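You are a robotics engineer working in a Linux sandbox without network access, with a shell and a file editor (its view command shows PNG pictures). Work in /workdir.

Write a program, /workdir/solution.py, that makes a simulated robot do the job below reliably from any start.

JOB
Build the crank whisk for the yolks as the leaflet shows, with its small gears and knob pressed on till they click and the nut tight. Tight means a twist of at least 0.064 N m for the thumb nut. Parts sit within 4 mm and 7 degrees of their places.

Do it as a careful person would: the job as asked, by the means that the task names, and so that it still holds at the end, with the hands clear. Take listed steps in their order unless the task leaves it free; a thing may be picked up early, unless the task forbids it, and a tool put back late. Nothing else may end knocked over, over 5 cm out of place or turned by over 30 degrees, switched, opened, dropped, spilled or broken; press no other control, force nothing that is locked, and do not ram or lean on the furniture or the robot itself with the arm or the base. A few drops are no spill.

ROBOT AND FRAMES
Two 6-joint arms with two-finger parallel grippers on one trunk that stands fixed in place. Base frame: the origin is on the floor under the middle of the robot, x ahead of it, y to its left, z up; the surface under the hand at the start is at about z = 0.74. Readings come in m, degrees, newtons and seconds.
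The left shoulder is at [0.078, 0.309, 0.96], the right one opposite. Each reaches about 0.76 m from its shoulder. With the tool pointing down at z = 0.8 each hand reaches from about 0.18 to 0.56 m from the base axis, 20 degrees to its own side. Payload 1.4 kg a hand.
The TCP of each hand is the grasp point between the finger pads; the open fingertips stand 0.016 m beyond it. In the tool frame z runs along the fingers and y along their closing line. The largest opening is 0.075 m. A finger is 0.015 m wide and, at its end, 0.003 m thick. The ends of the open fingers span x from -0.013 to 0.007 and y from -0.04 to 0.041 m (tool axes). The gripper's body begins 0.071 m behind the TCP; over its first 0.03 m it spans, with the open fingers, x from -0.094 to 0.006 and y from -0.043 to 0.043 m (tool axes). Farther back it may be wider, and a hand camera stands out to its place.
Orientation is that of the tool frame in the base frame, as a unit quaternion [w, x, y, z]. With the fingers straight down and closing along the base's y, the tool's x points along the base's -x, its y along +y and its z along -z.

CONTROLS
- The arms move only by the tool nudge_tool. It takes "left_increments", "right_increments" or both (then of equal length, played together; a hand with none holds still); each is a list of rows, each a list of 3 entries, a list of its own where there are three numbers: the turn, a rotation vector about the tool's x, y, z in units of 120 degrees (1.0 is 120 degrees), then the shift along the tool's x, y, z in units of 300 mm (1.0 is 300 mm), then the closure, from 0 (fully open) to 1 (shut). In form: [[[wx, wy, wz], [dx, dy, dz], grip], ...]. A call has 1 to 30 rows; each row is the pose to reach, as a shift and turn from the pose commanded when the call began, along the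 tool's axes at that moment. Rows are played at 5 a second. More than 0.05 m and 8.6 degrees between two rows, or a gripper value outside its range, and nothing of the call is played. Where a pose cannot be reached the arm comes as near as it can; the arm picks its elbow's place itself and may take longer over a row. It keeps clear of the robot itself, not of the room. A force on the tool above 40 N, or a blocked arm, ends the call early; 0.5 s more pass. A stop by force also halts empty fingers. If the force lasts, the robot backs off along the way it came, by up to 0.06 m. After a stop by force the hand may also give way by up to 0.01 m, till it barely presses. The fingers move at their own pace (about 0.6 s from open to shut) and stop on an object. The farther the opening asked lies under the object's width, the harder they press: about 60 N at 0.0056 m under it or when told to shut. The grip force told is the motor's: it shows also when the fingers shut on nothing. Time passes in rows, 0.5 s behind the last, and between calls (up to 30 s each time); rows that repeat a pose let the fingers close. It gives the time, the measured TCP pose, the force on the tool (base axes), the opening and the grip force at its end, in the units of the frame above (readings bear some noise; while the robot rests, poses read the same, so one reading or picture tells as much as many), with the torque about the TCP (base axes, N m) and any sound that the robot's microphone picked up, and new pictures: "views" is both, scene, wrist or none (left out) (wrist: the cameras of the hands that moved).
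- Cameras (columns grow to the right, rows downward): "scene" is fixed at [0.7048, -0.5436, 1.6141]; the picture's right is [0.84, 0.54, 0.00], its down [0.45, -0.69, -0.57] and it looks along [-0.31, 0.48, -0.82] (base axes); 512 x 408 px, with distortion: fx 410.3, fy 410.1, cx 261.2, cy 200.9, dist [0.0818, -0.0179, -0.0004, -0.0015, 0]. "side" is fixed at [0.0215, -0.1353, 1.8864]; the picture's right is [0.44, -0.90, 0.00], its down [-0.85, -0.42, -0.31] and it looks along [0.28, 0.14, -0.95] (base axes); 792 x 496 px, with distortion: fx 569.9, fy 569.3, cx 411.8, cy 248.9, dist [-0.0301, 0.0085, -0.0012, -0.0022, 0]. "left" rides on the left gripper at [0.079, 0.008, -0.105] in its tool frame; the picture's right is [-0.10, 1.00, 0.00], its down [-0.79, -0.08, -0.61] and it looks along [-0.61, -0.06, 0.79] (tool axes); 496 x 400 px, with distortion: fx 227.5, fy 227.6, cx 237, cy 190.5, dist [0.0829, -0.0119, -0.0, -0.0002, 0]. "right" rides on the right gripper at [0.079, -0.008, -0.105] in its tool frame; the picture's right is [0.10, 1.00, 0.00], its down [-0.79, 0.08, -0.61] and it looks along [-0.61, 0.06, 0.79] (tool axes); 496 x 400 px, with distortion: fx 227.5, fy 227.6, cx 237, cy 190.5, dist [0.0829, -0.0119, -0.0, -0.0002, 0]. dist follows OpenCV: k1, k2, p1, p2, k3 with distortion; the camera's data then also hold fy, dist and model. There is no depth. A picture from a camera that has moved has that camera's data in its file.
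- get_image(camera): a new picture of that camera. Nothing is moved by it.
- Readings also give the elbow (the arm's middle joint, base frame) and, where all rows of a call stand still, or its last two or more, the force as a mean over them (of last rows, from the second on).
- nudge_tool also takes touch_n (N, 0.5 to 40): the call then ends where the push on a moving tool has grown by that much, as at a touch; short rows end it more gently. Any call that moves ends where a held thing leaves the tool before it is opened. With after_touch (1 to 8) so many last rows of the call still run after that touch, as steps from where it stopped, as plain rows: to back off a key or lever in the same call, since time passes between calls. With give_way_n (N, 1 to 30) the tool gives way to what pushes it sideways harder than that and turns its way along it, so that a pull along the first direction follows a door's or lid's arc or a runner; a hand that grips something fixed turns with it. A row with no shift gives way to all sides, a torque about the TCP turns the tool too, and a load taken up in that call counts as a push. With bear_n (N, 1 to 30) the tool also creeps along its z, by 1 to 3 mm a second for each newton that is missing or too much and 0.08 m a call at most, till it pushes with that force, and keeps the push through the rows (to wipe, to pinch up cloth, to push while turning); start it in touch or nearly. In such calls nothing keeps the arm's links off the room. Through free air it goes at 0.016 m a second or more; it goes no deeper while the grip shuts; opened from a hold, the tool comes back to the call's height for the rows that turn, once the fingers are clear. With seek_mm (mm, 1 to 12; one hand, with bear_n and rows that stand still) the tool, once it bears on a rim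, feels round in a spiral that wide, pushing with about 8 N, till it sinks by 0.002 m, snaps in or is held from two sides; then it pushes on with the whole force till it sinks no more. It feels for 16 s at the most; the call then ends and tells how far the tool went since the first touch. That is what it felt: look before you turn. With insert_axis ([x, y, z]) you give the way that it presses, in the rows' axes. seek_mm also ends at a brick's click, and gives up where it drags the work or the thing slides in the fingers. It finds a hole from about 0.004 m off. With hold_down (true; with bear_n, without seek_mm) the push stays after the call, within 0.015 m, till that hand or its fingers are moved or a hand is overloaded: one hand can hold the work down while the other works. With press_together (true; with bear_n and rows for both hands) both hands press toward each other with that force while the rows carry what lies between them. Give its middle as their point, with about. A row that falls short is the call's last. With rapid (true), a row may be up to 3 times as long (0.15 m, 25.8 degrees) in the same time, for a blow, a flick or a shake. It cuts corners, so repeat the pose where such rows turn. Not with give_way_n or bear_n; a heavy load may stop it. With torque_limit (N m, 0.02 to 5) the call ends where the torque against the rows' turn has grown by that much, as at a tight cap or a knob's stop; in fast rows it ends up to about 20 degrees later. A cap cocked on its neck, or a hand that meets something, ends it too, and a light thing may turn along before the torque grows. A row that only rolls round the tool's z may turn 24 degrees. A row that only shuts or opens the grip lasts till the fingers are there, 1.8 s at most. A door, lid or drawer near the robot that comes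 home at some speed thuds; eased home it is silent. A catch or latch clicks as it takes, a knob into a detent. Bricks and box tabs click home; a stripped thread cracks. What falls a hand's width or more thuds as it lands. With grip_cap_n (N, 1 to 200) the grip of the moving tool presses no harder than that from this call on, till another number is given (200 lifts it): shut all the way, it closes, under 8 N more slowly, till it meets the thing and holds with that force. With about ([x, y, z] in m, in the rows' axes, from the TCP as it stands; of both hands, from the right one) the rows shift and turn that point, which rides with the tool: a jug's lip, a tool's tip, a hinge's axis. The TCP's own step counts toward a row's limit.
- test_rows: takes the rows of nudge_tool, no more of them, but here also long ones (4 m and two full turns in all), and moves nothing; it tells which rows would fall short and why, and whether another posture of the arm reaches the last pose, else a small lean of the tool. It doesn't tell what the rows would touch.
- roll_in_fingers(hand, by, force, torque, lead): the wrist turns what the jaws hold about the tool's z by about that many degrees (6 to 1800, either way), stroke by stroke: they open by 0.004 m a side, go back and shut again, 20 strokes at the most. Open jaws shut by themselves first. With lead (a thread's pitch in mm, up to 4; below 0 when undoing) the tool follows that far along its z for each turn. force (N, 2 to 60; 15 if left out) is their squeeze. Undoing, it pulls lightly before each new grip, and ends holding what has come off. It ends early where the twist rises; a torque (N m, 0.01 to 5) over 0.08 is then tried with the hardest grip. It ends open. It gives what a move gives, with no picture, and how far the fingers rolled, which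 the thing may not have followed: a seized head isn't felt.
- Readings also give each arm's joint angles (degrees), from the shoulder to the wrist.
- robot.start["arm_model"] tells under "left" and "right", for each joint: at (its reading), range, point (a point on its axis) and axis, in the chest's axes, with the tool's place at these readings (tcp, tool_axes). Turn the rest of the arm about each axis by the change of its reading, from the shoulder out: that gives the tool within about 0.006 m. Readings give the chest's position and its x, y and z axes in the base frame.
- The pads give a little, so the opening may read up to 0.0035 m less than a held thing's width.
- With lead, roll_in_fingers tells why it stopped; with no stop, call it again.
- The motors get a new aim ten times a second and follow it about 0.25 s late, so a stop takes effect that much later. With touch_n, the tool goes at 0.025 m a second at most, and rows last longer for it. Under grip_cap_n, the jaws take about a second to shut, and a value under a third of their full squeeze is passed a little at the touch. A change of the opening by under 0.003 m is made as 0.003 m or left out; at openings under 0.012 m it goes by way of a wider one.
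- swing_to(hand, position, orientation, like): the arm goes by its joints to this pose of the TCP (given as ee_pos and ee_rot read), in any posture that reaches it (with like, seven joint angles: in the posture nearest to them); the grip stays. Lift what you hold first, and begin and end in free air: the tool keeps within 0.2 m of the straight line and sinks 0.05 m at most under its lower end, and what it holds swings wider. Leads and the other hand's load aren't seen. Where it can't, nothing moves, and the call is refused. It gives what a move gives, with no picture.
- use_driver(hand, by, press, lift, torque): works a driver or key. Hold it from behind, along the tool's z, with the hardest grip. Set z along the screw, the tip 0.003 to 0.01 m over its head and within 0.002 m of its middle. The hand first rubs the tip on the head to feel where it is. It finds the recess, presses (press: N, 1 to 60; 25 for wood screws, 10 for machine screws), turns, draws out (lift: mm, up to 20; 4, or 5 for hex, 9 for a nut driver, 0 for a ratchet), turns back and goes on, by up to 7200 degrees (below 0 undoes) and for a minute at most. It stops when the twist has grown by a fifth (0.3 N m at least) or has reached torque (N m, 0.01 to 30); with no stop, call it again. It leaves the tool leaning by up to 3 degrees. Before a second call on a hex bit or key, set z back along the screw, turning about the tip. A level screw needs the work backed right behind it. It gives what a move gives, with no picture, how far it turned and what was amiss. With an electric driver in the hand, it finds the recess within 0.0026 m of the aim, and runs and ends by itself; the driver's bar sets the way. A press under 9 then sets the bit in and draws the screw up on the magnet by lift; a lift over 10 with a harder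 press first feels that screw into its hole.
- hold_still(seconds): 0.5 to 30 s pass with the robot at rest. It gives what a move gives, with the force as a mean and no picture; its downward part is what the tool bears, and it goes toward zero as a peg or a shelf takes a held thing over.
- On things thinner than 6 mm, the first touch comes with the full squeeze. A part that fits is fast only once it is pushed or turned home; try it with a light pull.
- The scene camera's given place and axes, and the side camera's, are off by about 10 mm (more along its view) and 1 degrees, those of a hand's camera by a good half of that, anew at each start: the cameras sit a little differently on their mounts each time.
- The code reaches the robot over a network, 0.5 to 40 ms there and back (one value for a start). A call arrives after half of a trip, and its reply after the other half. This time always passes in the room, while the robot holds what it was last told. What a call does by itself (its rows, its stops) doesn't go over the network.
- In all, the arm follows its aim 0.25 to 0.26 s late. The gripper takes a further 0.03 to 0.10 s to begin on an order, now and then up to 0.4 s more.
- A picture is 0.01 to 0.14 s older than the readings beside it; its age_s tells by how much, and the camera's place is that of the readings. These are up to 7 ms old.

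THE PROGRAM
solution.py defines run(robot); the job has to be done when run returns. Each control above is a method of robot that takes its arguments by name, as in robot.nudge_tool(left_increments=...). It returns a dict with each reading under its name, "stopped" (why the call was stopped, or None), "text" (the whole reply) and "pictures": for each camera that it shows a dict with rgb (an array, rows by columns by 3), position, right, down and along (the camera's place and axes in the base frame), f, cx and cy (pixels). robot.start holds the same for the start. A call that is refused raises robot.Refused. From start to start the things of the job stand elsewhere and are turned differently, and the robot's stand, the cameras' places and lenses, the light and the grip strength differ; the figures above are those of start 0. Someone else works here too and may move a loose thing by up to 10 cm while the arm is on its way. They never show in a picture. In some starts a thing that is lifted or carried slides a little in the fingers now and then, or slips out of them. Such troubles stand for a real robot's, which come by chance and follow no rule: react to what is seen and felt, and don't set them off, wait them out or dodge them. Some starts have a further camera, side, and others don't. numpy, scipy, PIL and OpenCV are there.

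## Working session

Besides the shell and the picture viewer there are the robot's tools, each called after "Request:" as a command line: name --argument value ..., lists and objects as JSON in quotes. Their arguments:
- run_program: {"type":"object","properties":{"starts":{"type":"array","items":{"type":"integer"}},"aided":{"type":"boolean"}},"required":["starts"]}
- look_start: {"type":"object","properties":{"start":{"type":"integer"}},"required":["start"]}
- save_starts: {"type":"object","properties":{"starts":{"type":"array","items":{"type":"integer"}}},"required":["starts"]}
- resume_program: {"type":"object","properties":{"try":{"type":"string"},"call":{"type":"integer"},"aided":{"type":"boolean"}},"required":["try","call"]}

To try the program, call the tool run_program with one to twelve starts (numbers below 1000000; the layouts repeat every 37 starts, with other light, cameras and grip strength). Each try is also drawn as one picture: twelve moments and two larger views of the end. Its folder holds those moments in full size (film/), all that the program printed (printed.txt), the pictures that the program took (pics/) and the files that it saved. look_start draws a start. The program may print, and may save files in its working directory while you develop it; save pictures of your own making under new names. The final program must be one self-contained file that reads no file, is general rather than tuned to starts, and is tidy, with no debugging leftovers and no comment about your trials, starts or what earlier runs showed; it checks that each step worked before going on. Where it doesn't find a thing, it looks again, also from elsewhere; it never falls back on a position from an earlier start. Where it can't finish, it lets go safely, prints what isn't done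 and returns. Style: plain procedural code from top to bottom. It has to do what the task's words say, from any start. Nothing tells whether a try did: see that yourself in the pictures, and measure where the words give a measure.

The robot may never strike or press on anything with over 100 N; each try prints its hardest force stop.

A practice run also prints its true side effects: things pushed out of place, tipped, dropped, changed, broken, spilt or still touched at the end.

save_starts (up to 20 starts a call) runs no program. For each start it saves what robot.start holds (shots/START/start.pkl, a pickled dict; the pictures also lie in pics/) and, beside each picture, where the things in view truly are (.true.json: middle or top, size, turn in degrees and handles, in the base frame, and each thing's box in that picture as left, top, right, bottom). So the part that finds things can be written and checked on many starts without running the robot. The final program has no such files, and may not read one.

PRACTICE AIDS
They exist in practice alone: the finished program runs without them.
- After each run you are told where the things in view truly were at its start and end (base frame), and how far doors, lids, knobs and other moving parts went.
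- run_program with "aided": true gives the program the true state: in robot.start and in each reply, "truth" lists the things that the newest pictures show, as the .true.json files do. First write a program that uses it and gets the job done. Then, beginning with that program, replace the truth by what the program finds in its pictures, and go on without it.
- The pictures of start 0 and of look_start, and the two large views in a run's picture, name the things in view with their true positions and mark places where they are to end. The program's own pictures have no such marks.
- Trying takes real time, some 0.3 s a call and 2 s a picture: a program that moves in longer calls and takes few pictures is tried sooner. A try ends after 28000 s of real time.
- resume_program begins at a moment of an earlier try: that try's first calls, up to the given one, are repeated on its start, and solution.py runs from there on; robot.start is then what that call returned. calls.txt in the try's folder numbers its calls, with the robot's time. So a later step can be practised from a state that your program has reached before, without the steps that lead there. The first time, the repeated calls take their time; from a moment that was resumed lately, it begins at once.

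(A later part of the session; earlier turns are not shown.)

```bash
cd /workdir; cat src/a_arm.py
```

```text
import re

import numpy as np
import cv2
from scipy.ndimage import gaussian_filter1d
from scipy.sparse import csr_matrix
from scipy.sparse.csgraph import dijkstra
from scipy.spatial import cKDTree
from scipy.spatial.transform import Rotation

TABLE = 0.74
SIDE = {"left": 1.0, "right": -1.0}
OTHER = {"left": "right", "right": "left"}
UP = np.array([0.0, 0.0, 1.0])
DOWN = np.diag([-1.0, 1.0, -1.0])

# The arm with its upper arm upright and the tool pointing down.
JOINT_AXES = np.array([[0, 0, 1], [0, 1, 0], [0, 1, 0], [0, 1, 0], [1, 0, 0], [0, 0, 1]], float)
JOINT_POINTS = np.array([[0.06, 0, 0.96], [0.08, 0, 0.96], [0.08, 0, 1.224],
                         [0.325, 0, 1.284], [0.325, 0, 1.21], [0.325, 0, 1.21]])
TCP_HOME = np.array([0.281, 0, 1.0437])
JOINT_LOW = np.radians([-140, -80, -68, -172, -80, -114])
JOINT_HIGH = np.radians([140, 110, 78, -10, 80, 114])
LINK_MASSES = np.array([0, 1.5, 1.0, 0.45, 0.4, 0.7])
LINK_CENTRES = np.array([[0.06, 0, 0.94], [0.08, 0, 1.09], [0.2, 0, 1.27],
                         [0.36, 0, 1.25], [0.325, 0, 1.2], [0.325, 0, 1.12]])
FRICTION = np.radians([0.07, 0.35, 0.12, 0.13, 0.13, 0.13])
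STIFFNESS = np.array([80, 80, 80, 10, 10, 10])
PLAY = np.radians([0.115, 0, 0, 0, 0, 0.035])
WRIST_PLAY = np.radians([0, 0, 0, 0.125, 0.1, 0])

# What separates the true arm from its readings: base shift and turn, joint offsets,
# camera shift and turn, sag per newton metre of joints 2 to 5, and a factor on the play.
ERROR_MEAN = np.r_[0, 0, 0, np.radians([0, -1, 0]), np.radians([0, 0.3, 0.3, 0, 0, 0]), np.zeros(6),
                   np.radians([0.037, 0.03, 0.33, 0.35]), 1.0]
ERROR_SPREAD = np.r_[0.012, 0.012, 0.003, np.radians([0.5, 0.5, 0.5]), np.radians([0.5, 0.5, 0.5, 3, 2, 1.5]),
                     0.006, 0.006, 0.006, np.radians([0.8, 0.8, 0.8]),
                     np.radians([0.008, 0.02, 0.08, 0.1]), 0.15]

WORLD = {}
ARMS = {}


class Trouble(Exception):
    """A step did not go as planned."""


class Lost(Trouble):
    """The whisk does not show in its place."""


def unit(v):
    return np.asarray(v, float) / np.linalg.norm(v, axis=-1, keepdims=True)


def turn(v):
    """Rotation matrices of rotation vectors."""
    return Rotation.from_rotvec(v).as_matrix()


def turn_vector(R):
    return Rotation.from_matrix(R).as_rotvec()


def frame(R=np.eye(3), p=(0, 0, 0)):
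    R = np.asarray(R)
    M = np.zeros(R.shape[:-2] + (4, 4))
    M[..., :3, :3], M[..., :3, 3], M[..., 3, 3] = R, p, 1
    return M


def inverse(M):
    R = np.swapaxes(M[..., :3, :3], -1, -2)
    return frame(R, -(R @ M[..., :3, 3:])[..., 0])


def place(M, points):
    return np.asarray(points) @ M[:3, :3].T + M[:3, 3]


def shifted(M, d):
    return frame(M[..., :3, :3], M[..., :3, 3] + d)


def yaw_turn(degrees):
    return turn(UP * np.radians(degrees))


def heading(v):
    return np.degrees(np.arctan2(v[1], v[0]))


def wrap(degrees):
    return (degrees + 180) % 360 - 180


def angle_between(a, b):
    return np.degrees(np.arccos(np.clip(unit(a) @ unit(b), -1, 1)))


def tool_turn(yaw, pitch=0.0, roll=0.0):
    """Tool pointing down, leaning by pitch toward the heading yaw, with its camera behind it."""
    return Rotation.from_euler("ZYX", [yaw, -pitch, roll], degrees=True).as_matrix() @ DOWN


def between(A, B, share):
    w = turn_vector(A[:3, :3].T @ B[:3, :3])
    return frame(A[:3, :3] @ turn(w * share), A[:3, 3] + (B[:3, 3] - A[:3, 3]) * share)


def nudged(M, twist):
    """Poses shifted by the first half of a twist and turned in place by its second half."""
    return frame(turn(twist[..., 3:]) @ M[..., :3, :3], M[..., :3, 3] + twist[..., :3])


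def twist_between(A, B):
    return np.concatenate([B[..., :3, 3] - A[..., :3, 3],
                           turn_vector(B[..., :3, :3] @ np.swapaxes(A[..., :3, :3], -1, -2))], -1)


def shoulder(hand):
    return np.array([0.06, 0.3 * SIDE[hand], 0.96])


def link_frames(hand, q):
    q = np.asarray(q)
    M, links = frame(p=(0, 0.3 * SIDE[hand], 0)), []
    for j in range(6):
        R = turn(q[..., j, None] * JOINT_AXES[j])
        M = M @ frame(R, JOINT_POINTS[j] - R @ JOINT_POINTS[j])
        links.append(M)
    return links


def forward(hand, q):
    return link_frames(hand, q)[-1] @ frame(DOWN, TCP_HOME)


def backward(hand, M):
    """Joint angles for a read pose; beyond reach, the elbow's angle runs past its limit."""
    R = M[..., :3, :3]
    W = M[..., :3, 3] - 0.1663 * R[..., 2] - 0.044 * R[..., 0] - shoulder(hand)
    q1 = np.arctan2(W[..., 1], W[..., 0])
    Q = turn(-q1[..., None] * UP) @ R @ DOWN
    lean = np.arctan2(Q[..., 0, 2], Q[..., 2, 2])
    q5 = -np.arcsin(np.clip(Q[..., 1, 2], -1, 1))
    q6 = np.arctan2(Q[..., 1, 0], Q[..., 1, 1])
    r = np.hypot(W[..., 0], W[..., 1]) - 0.02 + 0.074 * np.sin(lean)
    z = W[..., 2] + 0.074 * np.cos(lean)
    a, b, d = 0.264, np.hypot(0.245, 0.06), np.hypot(r, z)
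    q2 = np.arctan2(r, z) - np.arccos(np.clip((a * a + d * d - b * b) / (2 * a * d), -1, 1))
    q3 = np.pi / 2 + np.arctan2(0.06, 0.245) - np.arccos(np.clip((a * a + b * b - d * d) / (2 * a * b), -1, 1))
    return np.stack([q1, q2, q3, lean - q2 - q3, q5, q6], -1)


def gravity_torques(hand, q):
    links = link_frames(hand, q)
    moment, mass, torques = 0.0, 0.0, []
    for j in range(5, -1, -1):
        R, p = links[j][..., :3, :3], links[j][..., :3, 3]
        moment = moment + LINK_MASSES[j] * (R @ LINK_CENTRES[j] + p)
        mass += LINK_MASSES[j]
        lever = moment - mass * (R @ JOINT_POINTS[j] + p)
        torques.append((np.cross(lever, -9.81 * UP) * (R @ JOINT_AXES[j])).sum(-1))
    return np.stack(torques[::-1], -1)


def true_tool(hand, q, play=0.0, errors=None):
    """Where the tool truly is when the motors read q."""
    e = ARMS[hand]["errors"] if errors is None else errors
    torques = gravity_torques(hand, q)
    q = q + e[6:12] + np.r_[0, e[18:22], 0] * torques + WRIST_PLAY * np.tanh(torques / 0.05) + e[22] * play
    R = turn(e[3:6])
    return frame(R, shoulder(hand) - R @ shoulder(hand) + e[:3]) @ forward(hand, q)


def camera_mount(hand, errors=None):
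    e = np.zeros(23) if errors is None else errors
    R = Rotation.from_euler("ZYZ", [-174.4 * SIDE[hand], 37.727, -90.035], degrees=True).as_matrix()
    return frame(R, (0.0792, 0.0077 * SIDE[hand], -0.10477)) @ frame(turn(e[15:18]), e[12:15])


def joints_for(hand, M, play=0.0):
    """The motor angles that truly bring the tool to M (one pose or a stack of them)."""
    aim = M
    for _ in range(3):
        q = backward(hand, aim)
        aim = forward(hand, q) @ inverse(true_tool(hand, q, play)) @ M
    return backward(hand, aim)


def tool(hand):
    arm = ARMS[hand]
    return true_tool(hand, arm["q"], arm["play"])


def camera_frame(picture):
    u, _, v = np.linalg.svd(np.array([picture["right"], picture["down"], picture["along"]]).T)
    return frame(u @ v, picture["position"])


def read_joints(hand, reply):
    picture = reply["pictures"].get(hand)
    if picture is not None:
        return backward(hand, camera_frame(picture) @ inverse(camera_mount(hand)))
    w, x, y, z = reply[hand + "_ee_rot"]
    return backward(hand, frame(Rotation.from_quat([x, y, z, w]).as_matrix(), reply[hand + "_ee_pos"]))


def listen(reply):
    if "snap" in reply["text"] or "click" in reply["text"]:
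        WORLD["clicked"] = True


def take_readings(reply, hand, via=()):
    """Note a reply for the hand that moved; via are the joint angles that it passed."""
    arm = ARMS[hand]
    q = read_joints(hand, reply)
    way = [arm["q"]] + [v + (q - via[-1]) for v in via[:-1]] + [q]
    for a, b in zip(way, way[1:]):
        arm["play"] = np.clip(arm["play"] - (b - a), -PLAY, PLAY)
    arm.update(q=q, gap=reply[hand + "_finger_gap"], squeeze=reply[hand + "_finger_force"],
               twist=reply[hand + "_wrist_torque"][2])
    WORLD["reply"] = reply
    listen(reply)


def begin(robot):
    WORLD.update(robot=robot, reply=robot.start, things=[], doubted=[], undone=[], sweeps=0, floor=TABLE,
                 table=(0.3, -0.35, 0.55), random=np.random.default_rng(0))
    for hand in SIDE:
        q = read_joints(hand, robot.start)
        ARMS[hand] = dict(q=q, aim=q.copy(), play=np.zeros(6), sag=np.zeros(6), errors=ERROR_MEAN.copy(),
                          grip=0.0, held=None, barred=False, trail=[q])
        take_readings(robot.start, hand)


def grip_for(gap):
    return float(np.clip(1 - gap / 0.075, 0, 1))


def rows_for(hand, aims, grips):
    steps = inverse(forward(hand, ARMS[hand]["aim"])) @ forward(hand, aims)
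    return {hand + "_increments": [[(np.degrees(turn_vector(D[:3, :3])) / 120).tolist(), (D[:3, 3] / 0.3).tolist(), float(g)]
                                   for D, g in zip(steps, grips)]}


def play_rows(hand, aims, grips, **options):
    """Send motor aims as the rows of one call. The arm halts before a row that it cannot reach, and is then barred."""
    arm, robot, aims = ARMS[hand], WORLD["robot"], np.array(aims)
    short = np.any(aims != arm["aim"]) and re.search(r"short: row (\d+)", robot.test_rows(**rows_for(hand, aims, grips))["text"])
    if short:
        note("BARRED", hand, np.degrees(aims[int(short[1]) - 1]).round(), body_room(hand, aims[int(short[1]) - 1]), arms_apart(hand, aims[int(short[1]) - 1]), short.string[:150])  #dev
        count = int(short[1]) - 1
        aims[count:] = aims[count - 1] if count else arm["aim"]
    reply = robot.nudge_tool(**rows_for(hand, aims, grips), **options)
    take_readings(reply, hand, [] if reply["stopped"] else list(aims))
    missed = re.search(r"out of reach.*?row (\d+)", reply["text"])
    if missed:
        note("REACH", hand, np.degrees(arm["q"]).round(), body_room(hand, arm["q"]), arms_apart(hand, arm["q"]), np.degrees(aims[-1]).round())  #dev
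        aims = np.r_[[arm["aim"]], aims][:int(missed[1])]
    arm.update(aim=arm["q"].copy() if reply["stopped"] else aims[-1], grip=float(grips[-1]), barred=bool(short or missed))
    return reply


def relax(hand):
    """Make the pose where an arm stands the one that its motors aim at."""
    arm, reply = ARMS[hand], WORLD["reply"]
    here = read_joints(hand, dict(reply, pictures={}))
    take_readings(WORLD["robot"].swing_to(hand=hand, position=list(reply[hand + "_ee_pos"]), orientation=list(reply[hand + "_ee_rot"]),
                                          like=list(reply[hand + "_joint angles"])), hand)
    arm.update(aim=here, sag=np.zeros(6))


def jacobian(hand, q, point):
    """How each joint shifts a point of the tool and turns the tool, as columns."""
    links = link_frames(hand, q)
    axes = np.array([M[:3, :3] @ axis for M, axis in zip(links, JOINT_AXES)])
    pivots = np.array([place(M, p) for M, p in zip(links, JOINT_POINTS)])
    return np.c_[np.cross(axes, point - pivots), axes].T


def load_lead(hand, q):
    """How far the motors must aim beyond a posture to bear what the hand holds."""
    arm = ARMS[hand]
    if arm["held"] is None:
        return np.zeros(6)
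    kind = arm["held"]["kind"]
    middle = spot_of(kind, forward(hand, q) @ arm["hold"])
    return 9.81 * HANDLING[kind]["mass"] * jacobian(hand, q, middle)[2] / STIFFNESS


def row_count(hand, a, b, speed):
    """Rows needed between two postures at a speed in metres per row."""
    poses = forward(hand, np.linspace(a, b, 21))
    steps = twist_between(poses[:-1], poses[1:])
    shift, angle = np.linalg.norm(steps[:, :3], axis=1).max(), np.degrees(np.linalg.norm(steps[:, 3:], axis=1).max())
    return int(np.ceil(max(1, 20 * shift / speed, 20 * angle / min(7.0, 400 * speed))))


def drive(hand, way, extra=0.0, free=True, grip=None, rest=1, **options):
    """Pass joint angles row by row, leading each joint by its friction, its play and its sag.

    extra is added to the aims, to push. After a move in free air the sag is reckoned anew.
    """
    arm = ARMS[hand]
    play, last, aims = arm["play"], arm["q"], []
    lead = np.clip(arm["aim"] - arm["q"] - arm["sag"] - load_lead(hand, last), -FRICTION, FRICTION)
    for row in way:
        change = row - play - last
        moving = np.abs(change) > np.radians(0.02)
        play = np.where(moving, -PLAY * np.sign(change), play)
        lead = np.where(moving, FRICTION * np.sign(change), lead)
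        last = np.where(moving, row - play, last)
        aims.append(last + lead + arm["sag"] + load_lead(hand, last))
    aims = list(np.array(aims) + extra)
    aims = list(np.linspace(arm["aim"], aims[0], row_count(hand, arm["aim"], aims[0], 0.045) + 1)[1:-1]) + aims
    aims += [aims[-1]] * rest
    for part in np.array_split(aims, (len(aims) + 23) // 24):
        reply = play_rows(hand, part, [arm["grip"] if grip is None else grip] * len(part), **options)
        if reply["stopped"] or arm["barred"]:
            return reply
    if free and arm["held"] is not None: weigh(hand, last)  #dev
    if free and np.linalg.norm((forward(hand, last) - forward(hand, arm["q"]))[:3, 3]) < 0.008:
        arm["sag"] = arm["sag"] + 0.5 * (last - arm["q"])
    return reply


def swing(hand, postures, speed=0.035, **options):
    """Go by the joints through postures, easing into the last one."""
    way = [ARMS[hand]["q"]]
    for q in np.reshape(postures, (-1, 6)):
        way += list(np.linspace(way[-1], q, row_count(hand, way[-1], q, speed) + 1)[1:])
    ease = [way[-1] + (way[-2] - way[-1]) * share for share in (0.4, 0.1, 0)]
    return drive(hand, way[1:-1] + ease, **options)


def move(hand, goal, speed=0.012, **options):
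    """Go in a straight line to a true tool pose, easing in."""
    here = tool(hand)
    count = row_count(hand, ARMS[hand]["q"], joints_for(hand, goal), speed)
    shares = np.r_[1:count, count - 0.4, count - 0.1, count] / count
    return drive(hand, joints_for(hand, np.array([between(here, goal, s) for s in shares])), **options)


def set_grip(hand, grip, **options):
    return play_rows(hand, [ARMS[hand]["aim"]] * 3, [grip] * 3, **options)


def shut_on(hand, width, **options):
    """Shut the fingers on something of a known width, slowly till they have met it."""
    grips = [grip_for(gap) for gap in width + np.array([0.006, 0.0025, -0.001, -0.0045]) if gap > 0.012] + [1.0] * 3
    return play_rows(hand, [ARMS[hand]["aim"]] * len(grips), grips, **options)
```

```bash
cd /workdir; cat src/d_parts.py src/f_find.py
```

```text
def toothed(count, root, tip, root_width, tip_width):
    corners = ((root, -root_width), (tip, -tip_width), (tip, tip_width), (root, root_width))
    return [yaw_turn(360 * k / count)[:2, :2] @ corner for k in range(count) for corner in corners]


def block(x0, x1, y0, y1, low, high):
    return prism([(x0, y0), (x1, y0), (x1, y1), (x0, y1)], low, high)


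def surface(solids, spacing=0.0025):
    """Points spread over shapes, to keep clear of."""
    points = []
    for solid in solids:
        if solid["kind"] == "wire":
            points.append(along_lines(solid["path"][:-1], solid["path"][1:], spacing)[0])
        elif solid["kind"] == "prism":
            flat = solid["outline"]
            grid = np.stack(np.meshgrid(*[np.arange(a, b, spacing) for a, b in zip(flat.min(0), flat.max(0))]), -1)
            grid = grid.reshape(-1, 2)
            grid = grid[inside([solid], np.c_[grid, np.full(len(grid), (solid["low"] + solid["high"]) / 2)])]
            rim = along_lines(flat, np.roll(flat, -1, 0), spacing)[0]
            levels = np.linspace(solid["low"], solid["high"], 2 + int((solid["high"] - solid["low"]) / spacing))
            points += [np.c_[grid, np.full(len(grid), z)] for z in levels[[0, -1]]]
            points += [np.c_[rim, np.full(len(rim), z)] for z in levels]
        else:
            profile = solid["profile"]
            for r, z in np.r_[profile, along_lines(profile, np.roll(profile, -1, 0), spacing)[0]]:
                angle = np.arange(0, 1, 1 / np.ceil(1 + 6.3 * r / spacing)) * 2 * np.pi
                points.append(solid["at"] + np.c_[r * np.cos(angle), r * np.sin(angle), z + 0 * angle])
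    return np.concatenate(points)


# Sizes are in mm, from the middle of each part's foot.
SOCKETS = [(21, -16), (-21, -16)]
POST = (0, 25)
CAGE = [(3, 19.7), (14.7, 22.4), (19.1, 32.1), (18.2, 46), (10.7, 56), (3, 65.3)]
SHAPES = {
    "bowl": [revolved([(0, 0), (61.5, 0), (62.3, 5.5), (0, 5.5)]),
             revolved([(58, 6), (69.6, 88), (67, 88), (55.3, 6)], clear=True)]
    + [revolved([(0, 5), (8.7, 5), (8.7, 25), (5.85, 25), (2.8, 22), (2.8, 7), (0, 7)], *at) for at in SOCKETS],
    "beater": [revolved([(0, 0), (1.1, 0), (2.66, 2.1), (2.66, 97.6), (0, 97.6)])]
    + [wire([yaw_turn(30 + 60 * k) @ (r, 0, z) for r, z in CAGE], 0.9) for k in range(6)],
    "lid": [revolved([(0, 0), (65.5, 0), (65.5, 8.9), (73.4, 8.9), (74.55, 20.8), (68.5, 20.8), (68.5, 15), (0, 15)]),
            revolved([(0, 14), (4.8, 14), (4.8, 69), (2.8, 69.5), (2.5, 79), (0, 79)], *POST),
            block(-126.5, -73, -10.7, 10.7, 12, 24.5)]
    + [revolved([(0, 14.9), (3.4, 14.9), (3.4, 15.05), (0, 15.05)], *at) for at in SOCKETS],
    "small gear": [prism(toothed(12, 10.14, 13.41, 1.83, 0.96), 0, 10),
                   revolved([(0, 9.99), (7.5, 9.99), (7.5, 15), (6.4, 16), (0, 16)])],
    "drive gear": [prism(toothed(33, 32.1, 35.15, 2.0, 0.8), 0, 8.8),
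                   revolved([(5.1, 8.79), (10.25, 8.79), (10.25, 36.5), (8, 36.5), (8, 52), (5.1, 52)])],
    "cover": [revolved([(0, 0), (67.5, 0), (67.5, 19.4), (0, 19.4)], clear=True),
              revolved([(11.6, 22), (17, 22), (17, 35), (11.6, 35)], *POST)],
    "crank": [revolved([(8.4, 0), (15, 0), (15, 15.8), (8.4, 15.8)]),
              prism([(12, -7.45)] + [(57.8 + 7.45 * np.sin(a), -7.45 * np.cos(a)) for a in np.linspace(0, np.pi, 7)]
                    + [(12, 7.45)], 0, 3.3),
              revolved([(0, 1), (3.83, 1), (3.83, 17.3), (1.9, 20), (0, 20)], 58.1, 0)],
    "nut": [revolved([(3.05, 0), (13.55, 0), (13.55, 3), (12.3, 3.5), (12.3, 14.9), (3.05, 14.9)])],
    "knob": [revolved([(6.1, 0), (9.4, 0), (9.55, 15.3), (12.3, 22), (12.36, 31.7), (11, 34.4), (6.7, 38.1), (0, 38.1),
                       (0, 16), (4.3, 16), (4.3, 2)])],
    "green board": [block(-135, 135, -155, 155, 0, 10)],
    "wooden board": [block(-125, 125, -145, 145, 0, 10)]
    + [revolved([(3, 9), (11, 9), (11, 26), (3, 26)], x, -102) for x in (-50, 50)],
    "leaflet": [block(-210, 210, 0, 285, -3, 0)],
}
# Under the clear cover the lid is told by its own edges together with those of the cover and the crank's hub.
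CASINGS = {"cover": [revolved(1000 * solid["profile"] + (0, 15), *1000 * solid["at"][:2], solid["clear"]) for solid in SHAPES["cover"]],
           "crank": [revolved(1000 * SHAPES["crank"][0]["profile"] + (0, 51.5), *POST)]}
HULLS = dict(SHAPES, **{
    "beater": [SHAPES["beater"][0], revolved([(r + 0.5, z) for r, z in CAGE])],
    "small gear": [revolved([(0, 0), (11.5, 0), (11.5, 8), (10.5, 10), (7.5, 10), (7.5, 16), (0, 16)])],
    "cover": [revolved([(66, 0), (67.5, 0), (67.5, 19.4), (0, 19.4), (0, 18.5), (66, 18.5)]), SHAPES["cover"][1]],
    "drive gear": [revolved([(0, 0), (33.5, 0), (33.5, 9), (0, 9)]), SHAPES["drive gear"][1]],
})
SKINS = {kind: surface(solids, 0.006 if kind == "leaflet" else 0.0025) for kind, solids in HULLS.items()}
BOARDS = ("green board", "wooden board")

# count: how many there are; shade: redness, blueness and lightness against the table (None for steel);
# spot, size: the middle of its patch in a picture, and its blur; yaw_step: how finely its turn is searched;
# repeat: after how many degrees it looks the same; rests: the tilts at which it lies still, the usual one first;
# support: the share of its edges that pictures of it show at the least.
KINDS = {
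    "bowl": dict(count=1, shade=(-0.57, -0.02, -0.28), spot=(0, 0, 5), size=40, yaw_step=6, repeat=360,
                 rests=[0], support=0.42),
    "lid": dict(count=1, shade=(-0.66, -0.01, -0.1), spot=(0, 0, 15), size=45, yaw_step=4, repeat=360,
                rests=[0], support=0.55),
    "drive gear": dict(count=1, shade=(0.85, -0.23, -0.48), spot=(0, 0, 12), size=18, yaw_step=3.6, repeat=360 / 33,
                       rests=[0, 120], support=0.3),
    "small gear": dict(count=2, shade=(0.26, -1.02, -0.6), spot=(0, 0, 8), size=6, yaw_step=10, repeat=30,
                       rests=[0, 117, 180], support=0.24),
    "nut": dict(count=1, shade=(0, 0, -0.97), spot=(0, 0, 7), size=6, yaw_step=360, repeat=360,
                rests=[0, 92, 180], support=0.58),
    "knob": dict(count=1, shade=(0.25, -0.37, -0.15), spot=(0, 0, 21), size=6, yaw_step=360, repeat=360,
                 rests=[82, 0, 180], support=0.45),
    "cover": dict(count=1, shade=(0.04, -0.12, 0.15), spot=(0, 25, 34), size=2, yaw_step=5, repeat=360,
                  rests=[0], support=0.42),
    "beater": dict(count=2, shade=None, spot=(0, 0, 44), size=8, yaw_step=20, repeat=60,
                   rests=[105], support=0.4),
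    "crank": dict(count=1, shade=None, spot=(12, 0, 8), size=8, yaw_step=8, repeat=360,
                  rests=[0], support=0.48),
}


MAP_STEP = 0.002
TABLE_WIDTH = 1.22
WHOLE_AREA = (0.1, -0.75), (0.95, 0.95)


def bare_colour(view):
    """The colour of the greyish ground in a picture, as logarithms, or None if too little of it shows."""
    grid = shift_grid(0.5, 0.01, [TABLE]) + view["camera"][:3, 3] * (1, 1, 0)
    pixels = project(view, grid[on_table(grid)])
    colour = np.log(sample(view["rgb"], pixels[sample(view["clear"], pixels) > 0.99]) + 8.0)
    tint = colour - colour.mean(-1, keepdims=True)
    bare = (np.abs(tint).max(-1) < 0.2) & (np.abs(tint[:, 1]) < 0.06) & (colour.mean(-1) > np.log(60))
    return np.median(colour[bare], 0) if bare.sum() > 150 else None


def table_colour(view):
    """The table's colour in a picture: its camera's usual one, as light as it is there."""
    if "white" not in view:
        usual, seen = ARMS[view["hand"]]["white"], bare_colour(view)
        view["white"] = usual if seen is None else usual + (seen - usual).mean()
    return view["white"]


def shades(view, pixels):
    """Redness, blueness and lightness at pixels, all against the table's."""
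    c = np.log(sample(view["rgb"], pixels) + 8.0) - table_colour(view)
    return np.stack([c[..., 0] - c[..., 1], c[..., 2] - c[..., 1], c.mean(-1)], -1)


def unexplained(view):
    """1 where a picture shows neither the gripper nor a known thing, the boards' tops aside."""
    mask = cv2.erode(view["clear"], np.ones((7, 7)))
    for thing in WORLD["things"]:
        for solid in HULLS[thing["kind"]][thing["kind"] in BOARDS:]:
            points = place(thing["pose"], surface([solid], 0.012))
            points = points[(points - view["camera"][:3, 3]) @ view["camera"][:3, 2] > 0.03]
            if len(points):
                outline = cv2.convexHull(np.clip(project(view, points), -3000, 3000).astype(np.int32))
                cv2.polylines(cv2.fillConvexPoly(mask, outline, 0), [outline], True, 0, 6)
    return mask


def table_map(views, low, high, rise=0.0):
    """Pictures blended at some height over the ground: the cells' places, their shades, and how much the
    pictures differ there in fine detail, as they do where something stands out."""
    xs, ys = (np.arange(a, b, MAP_STEP) for a, b in zip(low, high))
    grid = np.stack(np.broadcast_arrays(xs[:, None], ys[None], 0.0), -1)
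    grid[..., 2] = level_at(grid) + rise
    total, weights = np.zeros(grid.shape[:2] + (5,)), np.full(grid.shape[:2], 1e-6)
    for view in views:
        d = grid - view["camera"][:3, 3]
        length = np.linalg.norm(d, axis=-1)
        near = (length < 0.55) & (d @ view["camera"][:3, 2] > 0.5 * length)
        if near.any():
            pixels = project(view, grid[near])
            weight = (sample(unexplained(view), pixels) > 0.99) * (d[near][:, 2] / length[near] ** 3) ** 2
            grey = np.log(view["rgb"].mean(-1).astype(np.float32) + 20)
            fine = np.clip(sample(cv2.GaussianBlur(grey, (0, 0), 0.7) - cv2.GaussianBlur(grey, (0, 0), 2), pixels) / 0.06, -1, 1)
            total[near] += np.c_[shades(view, pixels), fine, fine ** 2] * weight[:, None]
            weights[near] += weight
    total = (total / weights[..., None]).astype(np.float32)
    return dict(grid=grid, shades=total[..., :3], relief=total[..., 4] - total[..., 3] ** 2, seen=weights > 1)


def likeness(chart, shade, tolerance):
    return np.exp(-(((chart["shades"] - shade) * (1, 1, 0.4)) ** 2).sum(-1) / tolerance ** 2).astype(np.float32) * chart["seen"]


def on_table(points, margin=0.0):
    front, right, left = WORLD["table"]
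    x, y = points[..., 0], points[..., 1]
    return (x > front + margin) & (y > right + margin) & (y < left - margin)


def find_table(chart):
    """The table's front edge and its two sides; the wall stands at the left one."""
    x, y = chart["grid"][:, 0, 0], chart["grid"][0, :, 1]
    grey = (np.abs(chart["shades"][..., :2]).max(-1) < 0.09) & (chart["shades"][..., 2] > -0.4) & chart["seen"]
    front = x[np.argmax(gaussian_filter1d(grey[:, (y > -0.3) & (y < 0.5)].mean(1), 1) > 0.45)]
    band = (x > front + 0.02) & (x < front + 0.35)
    share = (grey[band].sum(0) + 1) / (chart["seen"][band].sum(0) + 4)
    right = y[np.convolve(share, np.ones(round(TABLE_WIDTH / MAP_STEP)), "valid").argmax()]
    WORLD["table"] = front, right, right + TABLE_WIDTH


def best_place(chart, merit, weights, yaws, allowed=1.0):
    """The allowed place and the turn at which a pattern of weights gathers most of a map."""
    axis = np.arange(-115, 116) * MAP_STEP
    offsets = np.stack(np.broadcast_arrays(axis[:, None], axis[None]), -1)
    best = (-np.inf,)
    for yaw in yaws:
        pattern = weights(*np.moveaxis(offsets @ yaw_turn(yaw)[:2, :2], -1, 0)).astype(np.float32)
        gain = cv2.filter2D(merit, -1, pattern / np.abs(pattern).sum(), borderType=cv2.BORDER_CONSTANT) * allowed
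        best = max(best, (gain.max(), yaw, gain.argmax()))
    return best[0], frame(yaw_turn(best[1]), np.r_[chart["grid"].reshape(-1, 3)[best[2], :2], TABLE])


def views_of(views, point, count=5, farthest=0.45):
    """The nearest pictures that show a point."""
    around = point + shift_grid(0.015, 0.015)
    ranked = []
    for k, view in enumerate(views):
        d = point - view["camera"][:3, 3]
        share = sample(view["clear"], project(view, around)).mean()
        if share > 0.5 and 0.5 * np.linalg.norm(d) < d @ view["camera"][:3, 2] and np.linalg.norm(d) < farthest:
            ranked.append((np.linalg.norm(d) / share, k))
    return [views[k] for _, k in sorted(ranked)[:count]]


def find_furniture(chart, views):
    """The two boards, the wooden one with its pegs toward the robot, and the leaflet behind them."""
    table = on_table(chart["grid"])
    for kind, shade in zip(BOARDS, ((-0.2, -0.12, -0.04), (0.24, -0.13, -0.33))):
        half = SHAPES[kind][0]["outline"].max(0)
        share, pose = best_place(chart, likeness(chart, shade, 0.15) * table,
                                 lambda u, v: (np.abs(u) < half[0]) & (np.abs(v) < half[1]), range(-180, 0, 2))
        if share > 0.15:
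            pose = fit_pose(SHAPES[kind], pose, views_of(views, pose[:3, 3], 8), [8, 8, 0.01, 0.01, 0.01, 3],
                            reaches=(8, 5, 3, 2))
            WORLD["things"].append(dict(kind=kind, pose=pose))
    share, pose = best_place(chart, likeness(chart, (0.07, -0.18, 0.05), 0.13) * table,
                             lambda u, v: (np.abs(u) < 0.21) * (np.abs(v) < 0.025) * np.sign(v),
                             np.arange(-115, -64, 1.5), on_table(chart["grid"], 0.35))
    if share > 0.05:
        WORLD["things"].append(dict(kind="leaflet", pose=pose @ frame(turn([np.radians(72), 0, 0]))))


def find_room(views):
    """The table and what furniture is on it."""
    WORLD.update(things=[], table=(0.3, -0.35, 0.55))
    for hand in SIDE:
        colours = [bare_colour(view) for view in views if view["hand"] == hand]
        ARMS[hand]["white"] = np.median([colour for colour in colours if colour is not None], 0)
    chart = table_map(views, *WHOLE_AREA, 0.01)
    find_table(chart)
    find_furniture(chart, views)


def level_at(points, inset=0.0):
    """The height of the table or of a board under points."""
    levels = np.full(points.shape[:-1], TABLE)
    for thing in WORLD["things"]:
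        if thing["kind"] in BOARDS:
            flat = place(inverse(thing["pose"]), points)[..., :2]
            levels[(np.abs(flat) < SHAPES[thing["kind"]][0]["outline"].max(0) - inset).all(-1)] = TABLE + 0.01
    return levels


def ground_at(points, inset=0.0):
    """The same height, but far lower beyond the table's edge."""
    return level_at(points, inset) - 0.1 * ~on_table(points, inset)


def spot_of(kind, pose):
    return place(pose, np.array(KINDS[kind]["spot"]) / 1000)


def set_down(kind, R, spot, highest=np.inf):
    """The pose of a part so turned, with its middle over spot, that just touches what is under it up to some height."""
    pose = frame(R, spot - R @ KINDS[kind]["spot"] / 1000)
    points = place(pose, SKINS[kind][::3])
    return shifted(pose, UP * (np.minimum(ground_at(points, 0.002), highest) - points[:, 2]).max())


def spins(kind):
    return [yaw_turn(spin) for spin in np.arange(0, KINDS[kind]["repeat"] - 0.1, KINDS[kind]["yaw_step"])]


def covers_near(point, but=None):
    """The shapes that may hide something at a point."""
    return [(SHAPES[t["kind"]], t["pose"]) for t in WORLD["things"] if t is not but and t["kind"] != "leaflet"
            and np.linalg.norm(t["pose"][:2, 3] - point[:2]) < (0.25 if t["kind"] in BOARDS else 0.13)]


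def polish(kind, pose, views, covers):
    """Fit a loose part closely, given that it lies on something. Returns the trust in its pose, and that pose."""
    solids = SHAPES[kind]
    pose = free = fit_pose(solids, pose, views, [3, 3, 3, 6, 6, 6], covers)
    points = place(pose, SKINS[kind])
    even = np.ptp(level_at(points)) == 0 and (on_table(points) | (points[:, 2] > TABLE - 0.006)).all()
    tilt = angle_between(pose[:3, 2], UP)
    lean = min((rest - tilt for rest in KINDS[kind]["rests"]), key=abs)
    lying = abs(lean) < (14 if even else 3)
    R = turn(unit(np.cross(UP, pose[:3, 2]) + 1e-9) * np.radians(lean * lying)) @ pose[:3, :3]
    spot = spot_of(kind, pose)
    rise = spot_of(kind, set_down(kind, R, spot))[2] - spot[2]
    sight = unit(views[0]["camera"][:3, 3] - spot)
    if even or abs(rise) > 0.002:
        pose = set_down(kind, R, spot + sight * rise / max(sight[2], 0.5))
    sway = (0.1 if abs(R[2, 2]) > 0.99 else 2) if lying else 4
    pose = fit_pose(solids, pose, views, [3, 3, 0.1 if even else 0.7, sway, sway, 6], covers, (3, 2, 1.5))
    fits = (trust(kind, pose, views, covers), pose), (0.7 * trust(kind, free, views, covers), free)
    return max(fits, key=lambda fit: fit[0])


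def locate(kind, views, spot, reach, rests, covers):
    """The best pose of a part whose middle is within reach of spot. Returns the trust in it, and that pose."""
    solids, best = SHAPES[kind], (-1.0, None)
    around = spot + shift_grid(np.ptp(SKINS[kind], axis=0).max() / 2 + reach, 0.005)
    overhung = kind == "beater" and not on_table(around).all()
    uneven = np.ptp(level_at(around)) > 0 or overhung
    lean = (4 if kind in ("bowl", "lid", "cover") else 11) if uneven else 2
    for tilt in rests + [rests[0] + 20] * overhung:
        tipped = turn([0, np.radians(tilt), 0])
        turns = [yaw_turn(yaw) @ tipped for yaw in range(0, 360, 8 if kind == "beater" else 20)]
        poses = [set_down(kind, R, spot, TABLE if uneven else np.inf) for R in (turns if tilt % 180 else tipped @ spins(kind))]
        ranked = search_pose(solids, poses, views[:4], shift_grid(reach, 0.0025, (0, 0.005, 0.01) if uneven else (0,)), 1.5)
        for _, pose in ranked[:3 + 2 * uneven]:
            for _ in range(1 + uneven):
                pose = hunt_pose(solids, pose, views, [2, 2, 2 if uneven else 0.5, lean, lean, 4], covers, spot_of(kind, pose))
                if KINDS[kind]["repeat"] < 360:
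                    pose = search_pose(solids, pose @ frame(spins(kind)), views, shift_grid(0.001, 0.001), 0.0)[0][1]
            best = max(best, polish(kind, pose, views, covers), key=lambda entry: entry[0])
    return best


def patches(chart, kind):
    """Places in a map that look like a kind of part, likeliest first."""
    spec, grid = KINDS[kind], chart["grid"]
    if kind == "cover":
        radii = np.hypot(*np.mgrid[-9:10, -9:10]) * MAP_STEP
        ring, hole = (cv2.filter2D(chart["shades"][..., 2], -1, mask / mask.sum())
                      for mask in ((radii > 0.012) & (radii < 0.017), radii < 0.009))
        merit = np.clip(np.minimum(ring + 0.1, ring - hole), 0, 1) * 2
    elif spec["shade"]:
        merit = likeness(chart, spec["shade"], 0.13 + 0.19 * np.linalg.norm(spec["shade"][:2]))
    else:
        steps = cv2.morphologyEx(grid[..., 2], cv2.MORPH_GRADIENT, np.ones((4, 4))) > 0
        merit = 3 * chart["relief"] * np.where(steps, 0.25, 1)
    small, blur = spec["size"] == 6, spec["size"] / 1000 / MAP_STEP
    merit = merit * on_table(grid, 0.004 if small else 0.008)
    merit = cv2.GaussianBlur(merit, (0, 0), blur) - small * cv2.GaussianBlur(merit, (0, 0), 3 * blur)
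    peaks = (merit == cv2.dilate(merit, np.ones((17, 17)))) & (merit > 0.1)
    return grid[peaks][np.argsort(-merit[peaks])]


def shade_of(kind, pose, views):
    """The middle shade of a part's outer faces in pictures."""
    solids = [solid for solid in SHAPES[kind] if not solid["clear"]]
    points = place(pose, surface(solids, 0.004))
    seen = []
    for view in views:
        pixels = project(view, points)
        seen.append(shades(view, pixels)[sample(view["clear"], pixels) > 0.99])
    return np.median(np.concatenate(seen + [np.zeros((1, 3))]), 0)


def overlap(a, b):
    """The share of one thing's surface that lies at or in another."""
    near = cKDTree(place(b["pose"], SKINS[b["kind"]])).query(place(a["pose"], SKINS[a["kind"]][::3]), distance_upper_bound=0.004)
    return np.isfinite(near[0]).mean()


def missing_kinds():
    known = [thing["kind"] for thing in WORLD["things"]]
    return [kind for kind, spec in KINDS.items() for _ in range(spec["count"] - known.count(kind))]


def admit(fit, least):
    """Add a find to the known things if it is missing, well borne out, and lies in no other part."""
    parts = [thing for thing in WORLD["things"] if thing["kind"] in KINDS]
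    if fit["kind"] not in missing_kinds() or fit["trust"] < least or any(overlap(fit, part) > 0.3 for part in parts):
        return False
    WORLD["things"].append(fit)
    return True


def shown(kind, pose, views, covers=()):
    """How well pictures show a part's edges: about 1 or more where it truly is."""
    return support(SHAPES[kind], pose, views, covers) / KINDS[kind]["support"]


def trust(kind, pose, views, covers):
    """How far the edges and the colour in pictures bear a part out: about 1 or more where it truly is."""
    usual = KINDS[kind]["shade"] or (0, 0, 0)
    off = np.linalg.norm((shade_of(kind, pose, views) - usual) * (1, 1, 0.3 * bool(KINDS[kind]["shade"])))
    edges = shown(kind, pose, views, covers)
    if kind == "beater":
        edges = min(edges, support(SHAPES[kind][1:], pose, views, covers) / 0.3)
    return edges / (1 + (off / (0.3 + 0.55 * np.linalg.norm(usual[:2]))) ** 4)


def doubts_of(kind, pose):
    """How often a part was thought to be about here and then did not show."""
    return sum(k == kind and np.linalg.norm(at - spot_of(kind, pose)) < 0.02 for k, at in WORLD["doubted"])


def find_parts(views, low, high, least, tries):
    """Look in an area for the parts that are missing, and add what is found with some least trust to the known things."""
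    WORLD["fits"] = {}  #dev
    for kinds in [[kind] for kind in KINDS if KINDS[kind]["shade"]] + [[kind for kind in KINDS if not KINDS[kind]["shade"]]]:
        count, fits = sum(map(missing_kinds().count, kinds)), []
        if not count:
            continue
        chart = table_map(views, low, high, {"cover": 0.033, "beater": 0.0}.get(kinds[0], 0.008))
        for spot in patches(chart, kinds[0])[:2 * count + tries]:
            near = [dict(view, fields={}) for view in views_of(views, spot)]
            for kind in kinds:
                if kind in missing_kinds() and len(near) > 1:
                    reach = 0.01 if KINDS[kind]["size"] < 7 else 0.025 if KINDS[kind]["shade"] else 0.033
                    score, pose = locate(kind, near, spot, reach, KINDS[kind]["rests"], covers_near(spot))
                    fits.append(dict(kind=kind, pose=pose, trust=(score > 0.5) * score * 0.8 ** doubts_of(kind, pose)))
                    if admit(fits[-1], 1.0):
                        break
        WORLD["fits"][kinds[0]] = [(f["kind"][0]+'%.2f'%(f["trust"])) for f in fits]  #dev
        for fit in sorted(fits, key=lambda entry: -entry["trust"]):
            admit(fit, least)
```

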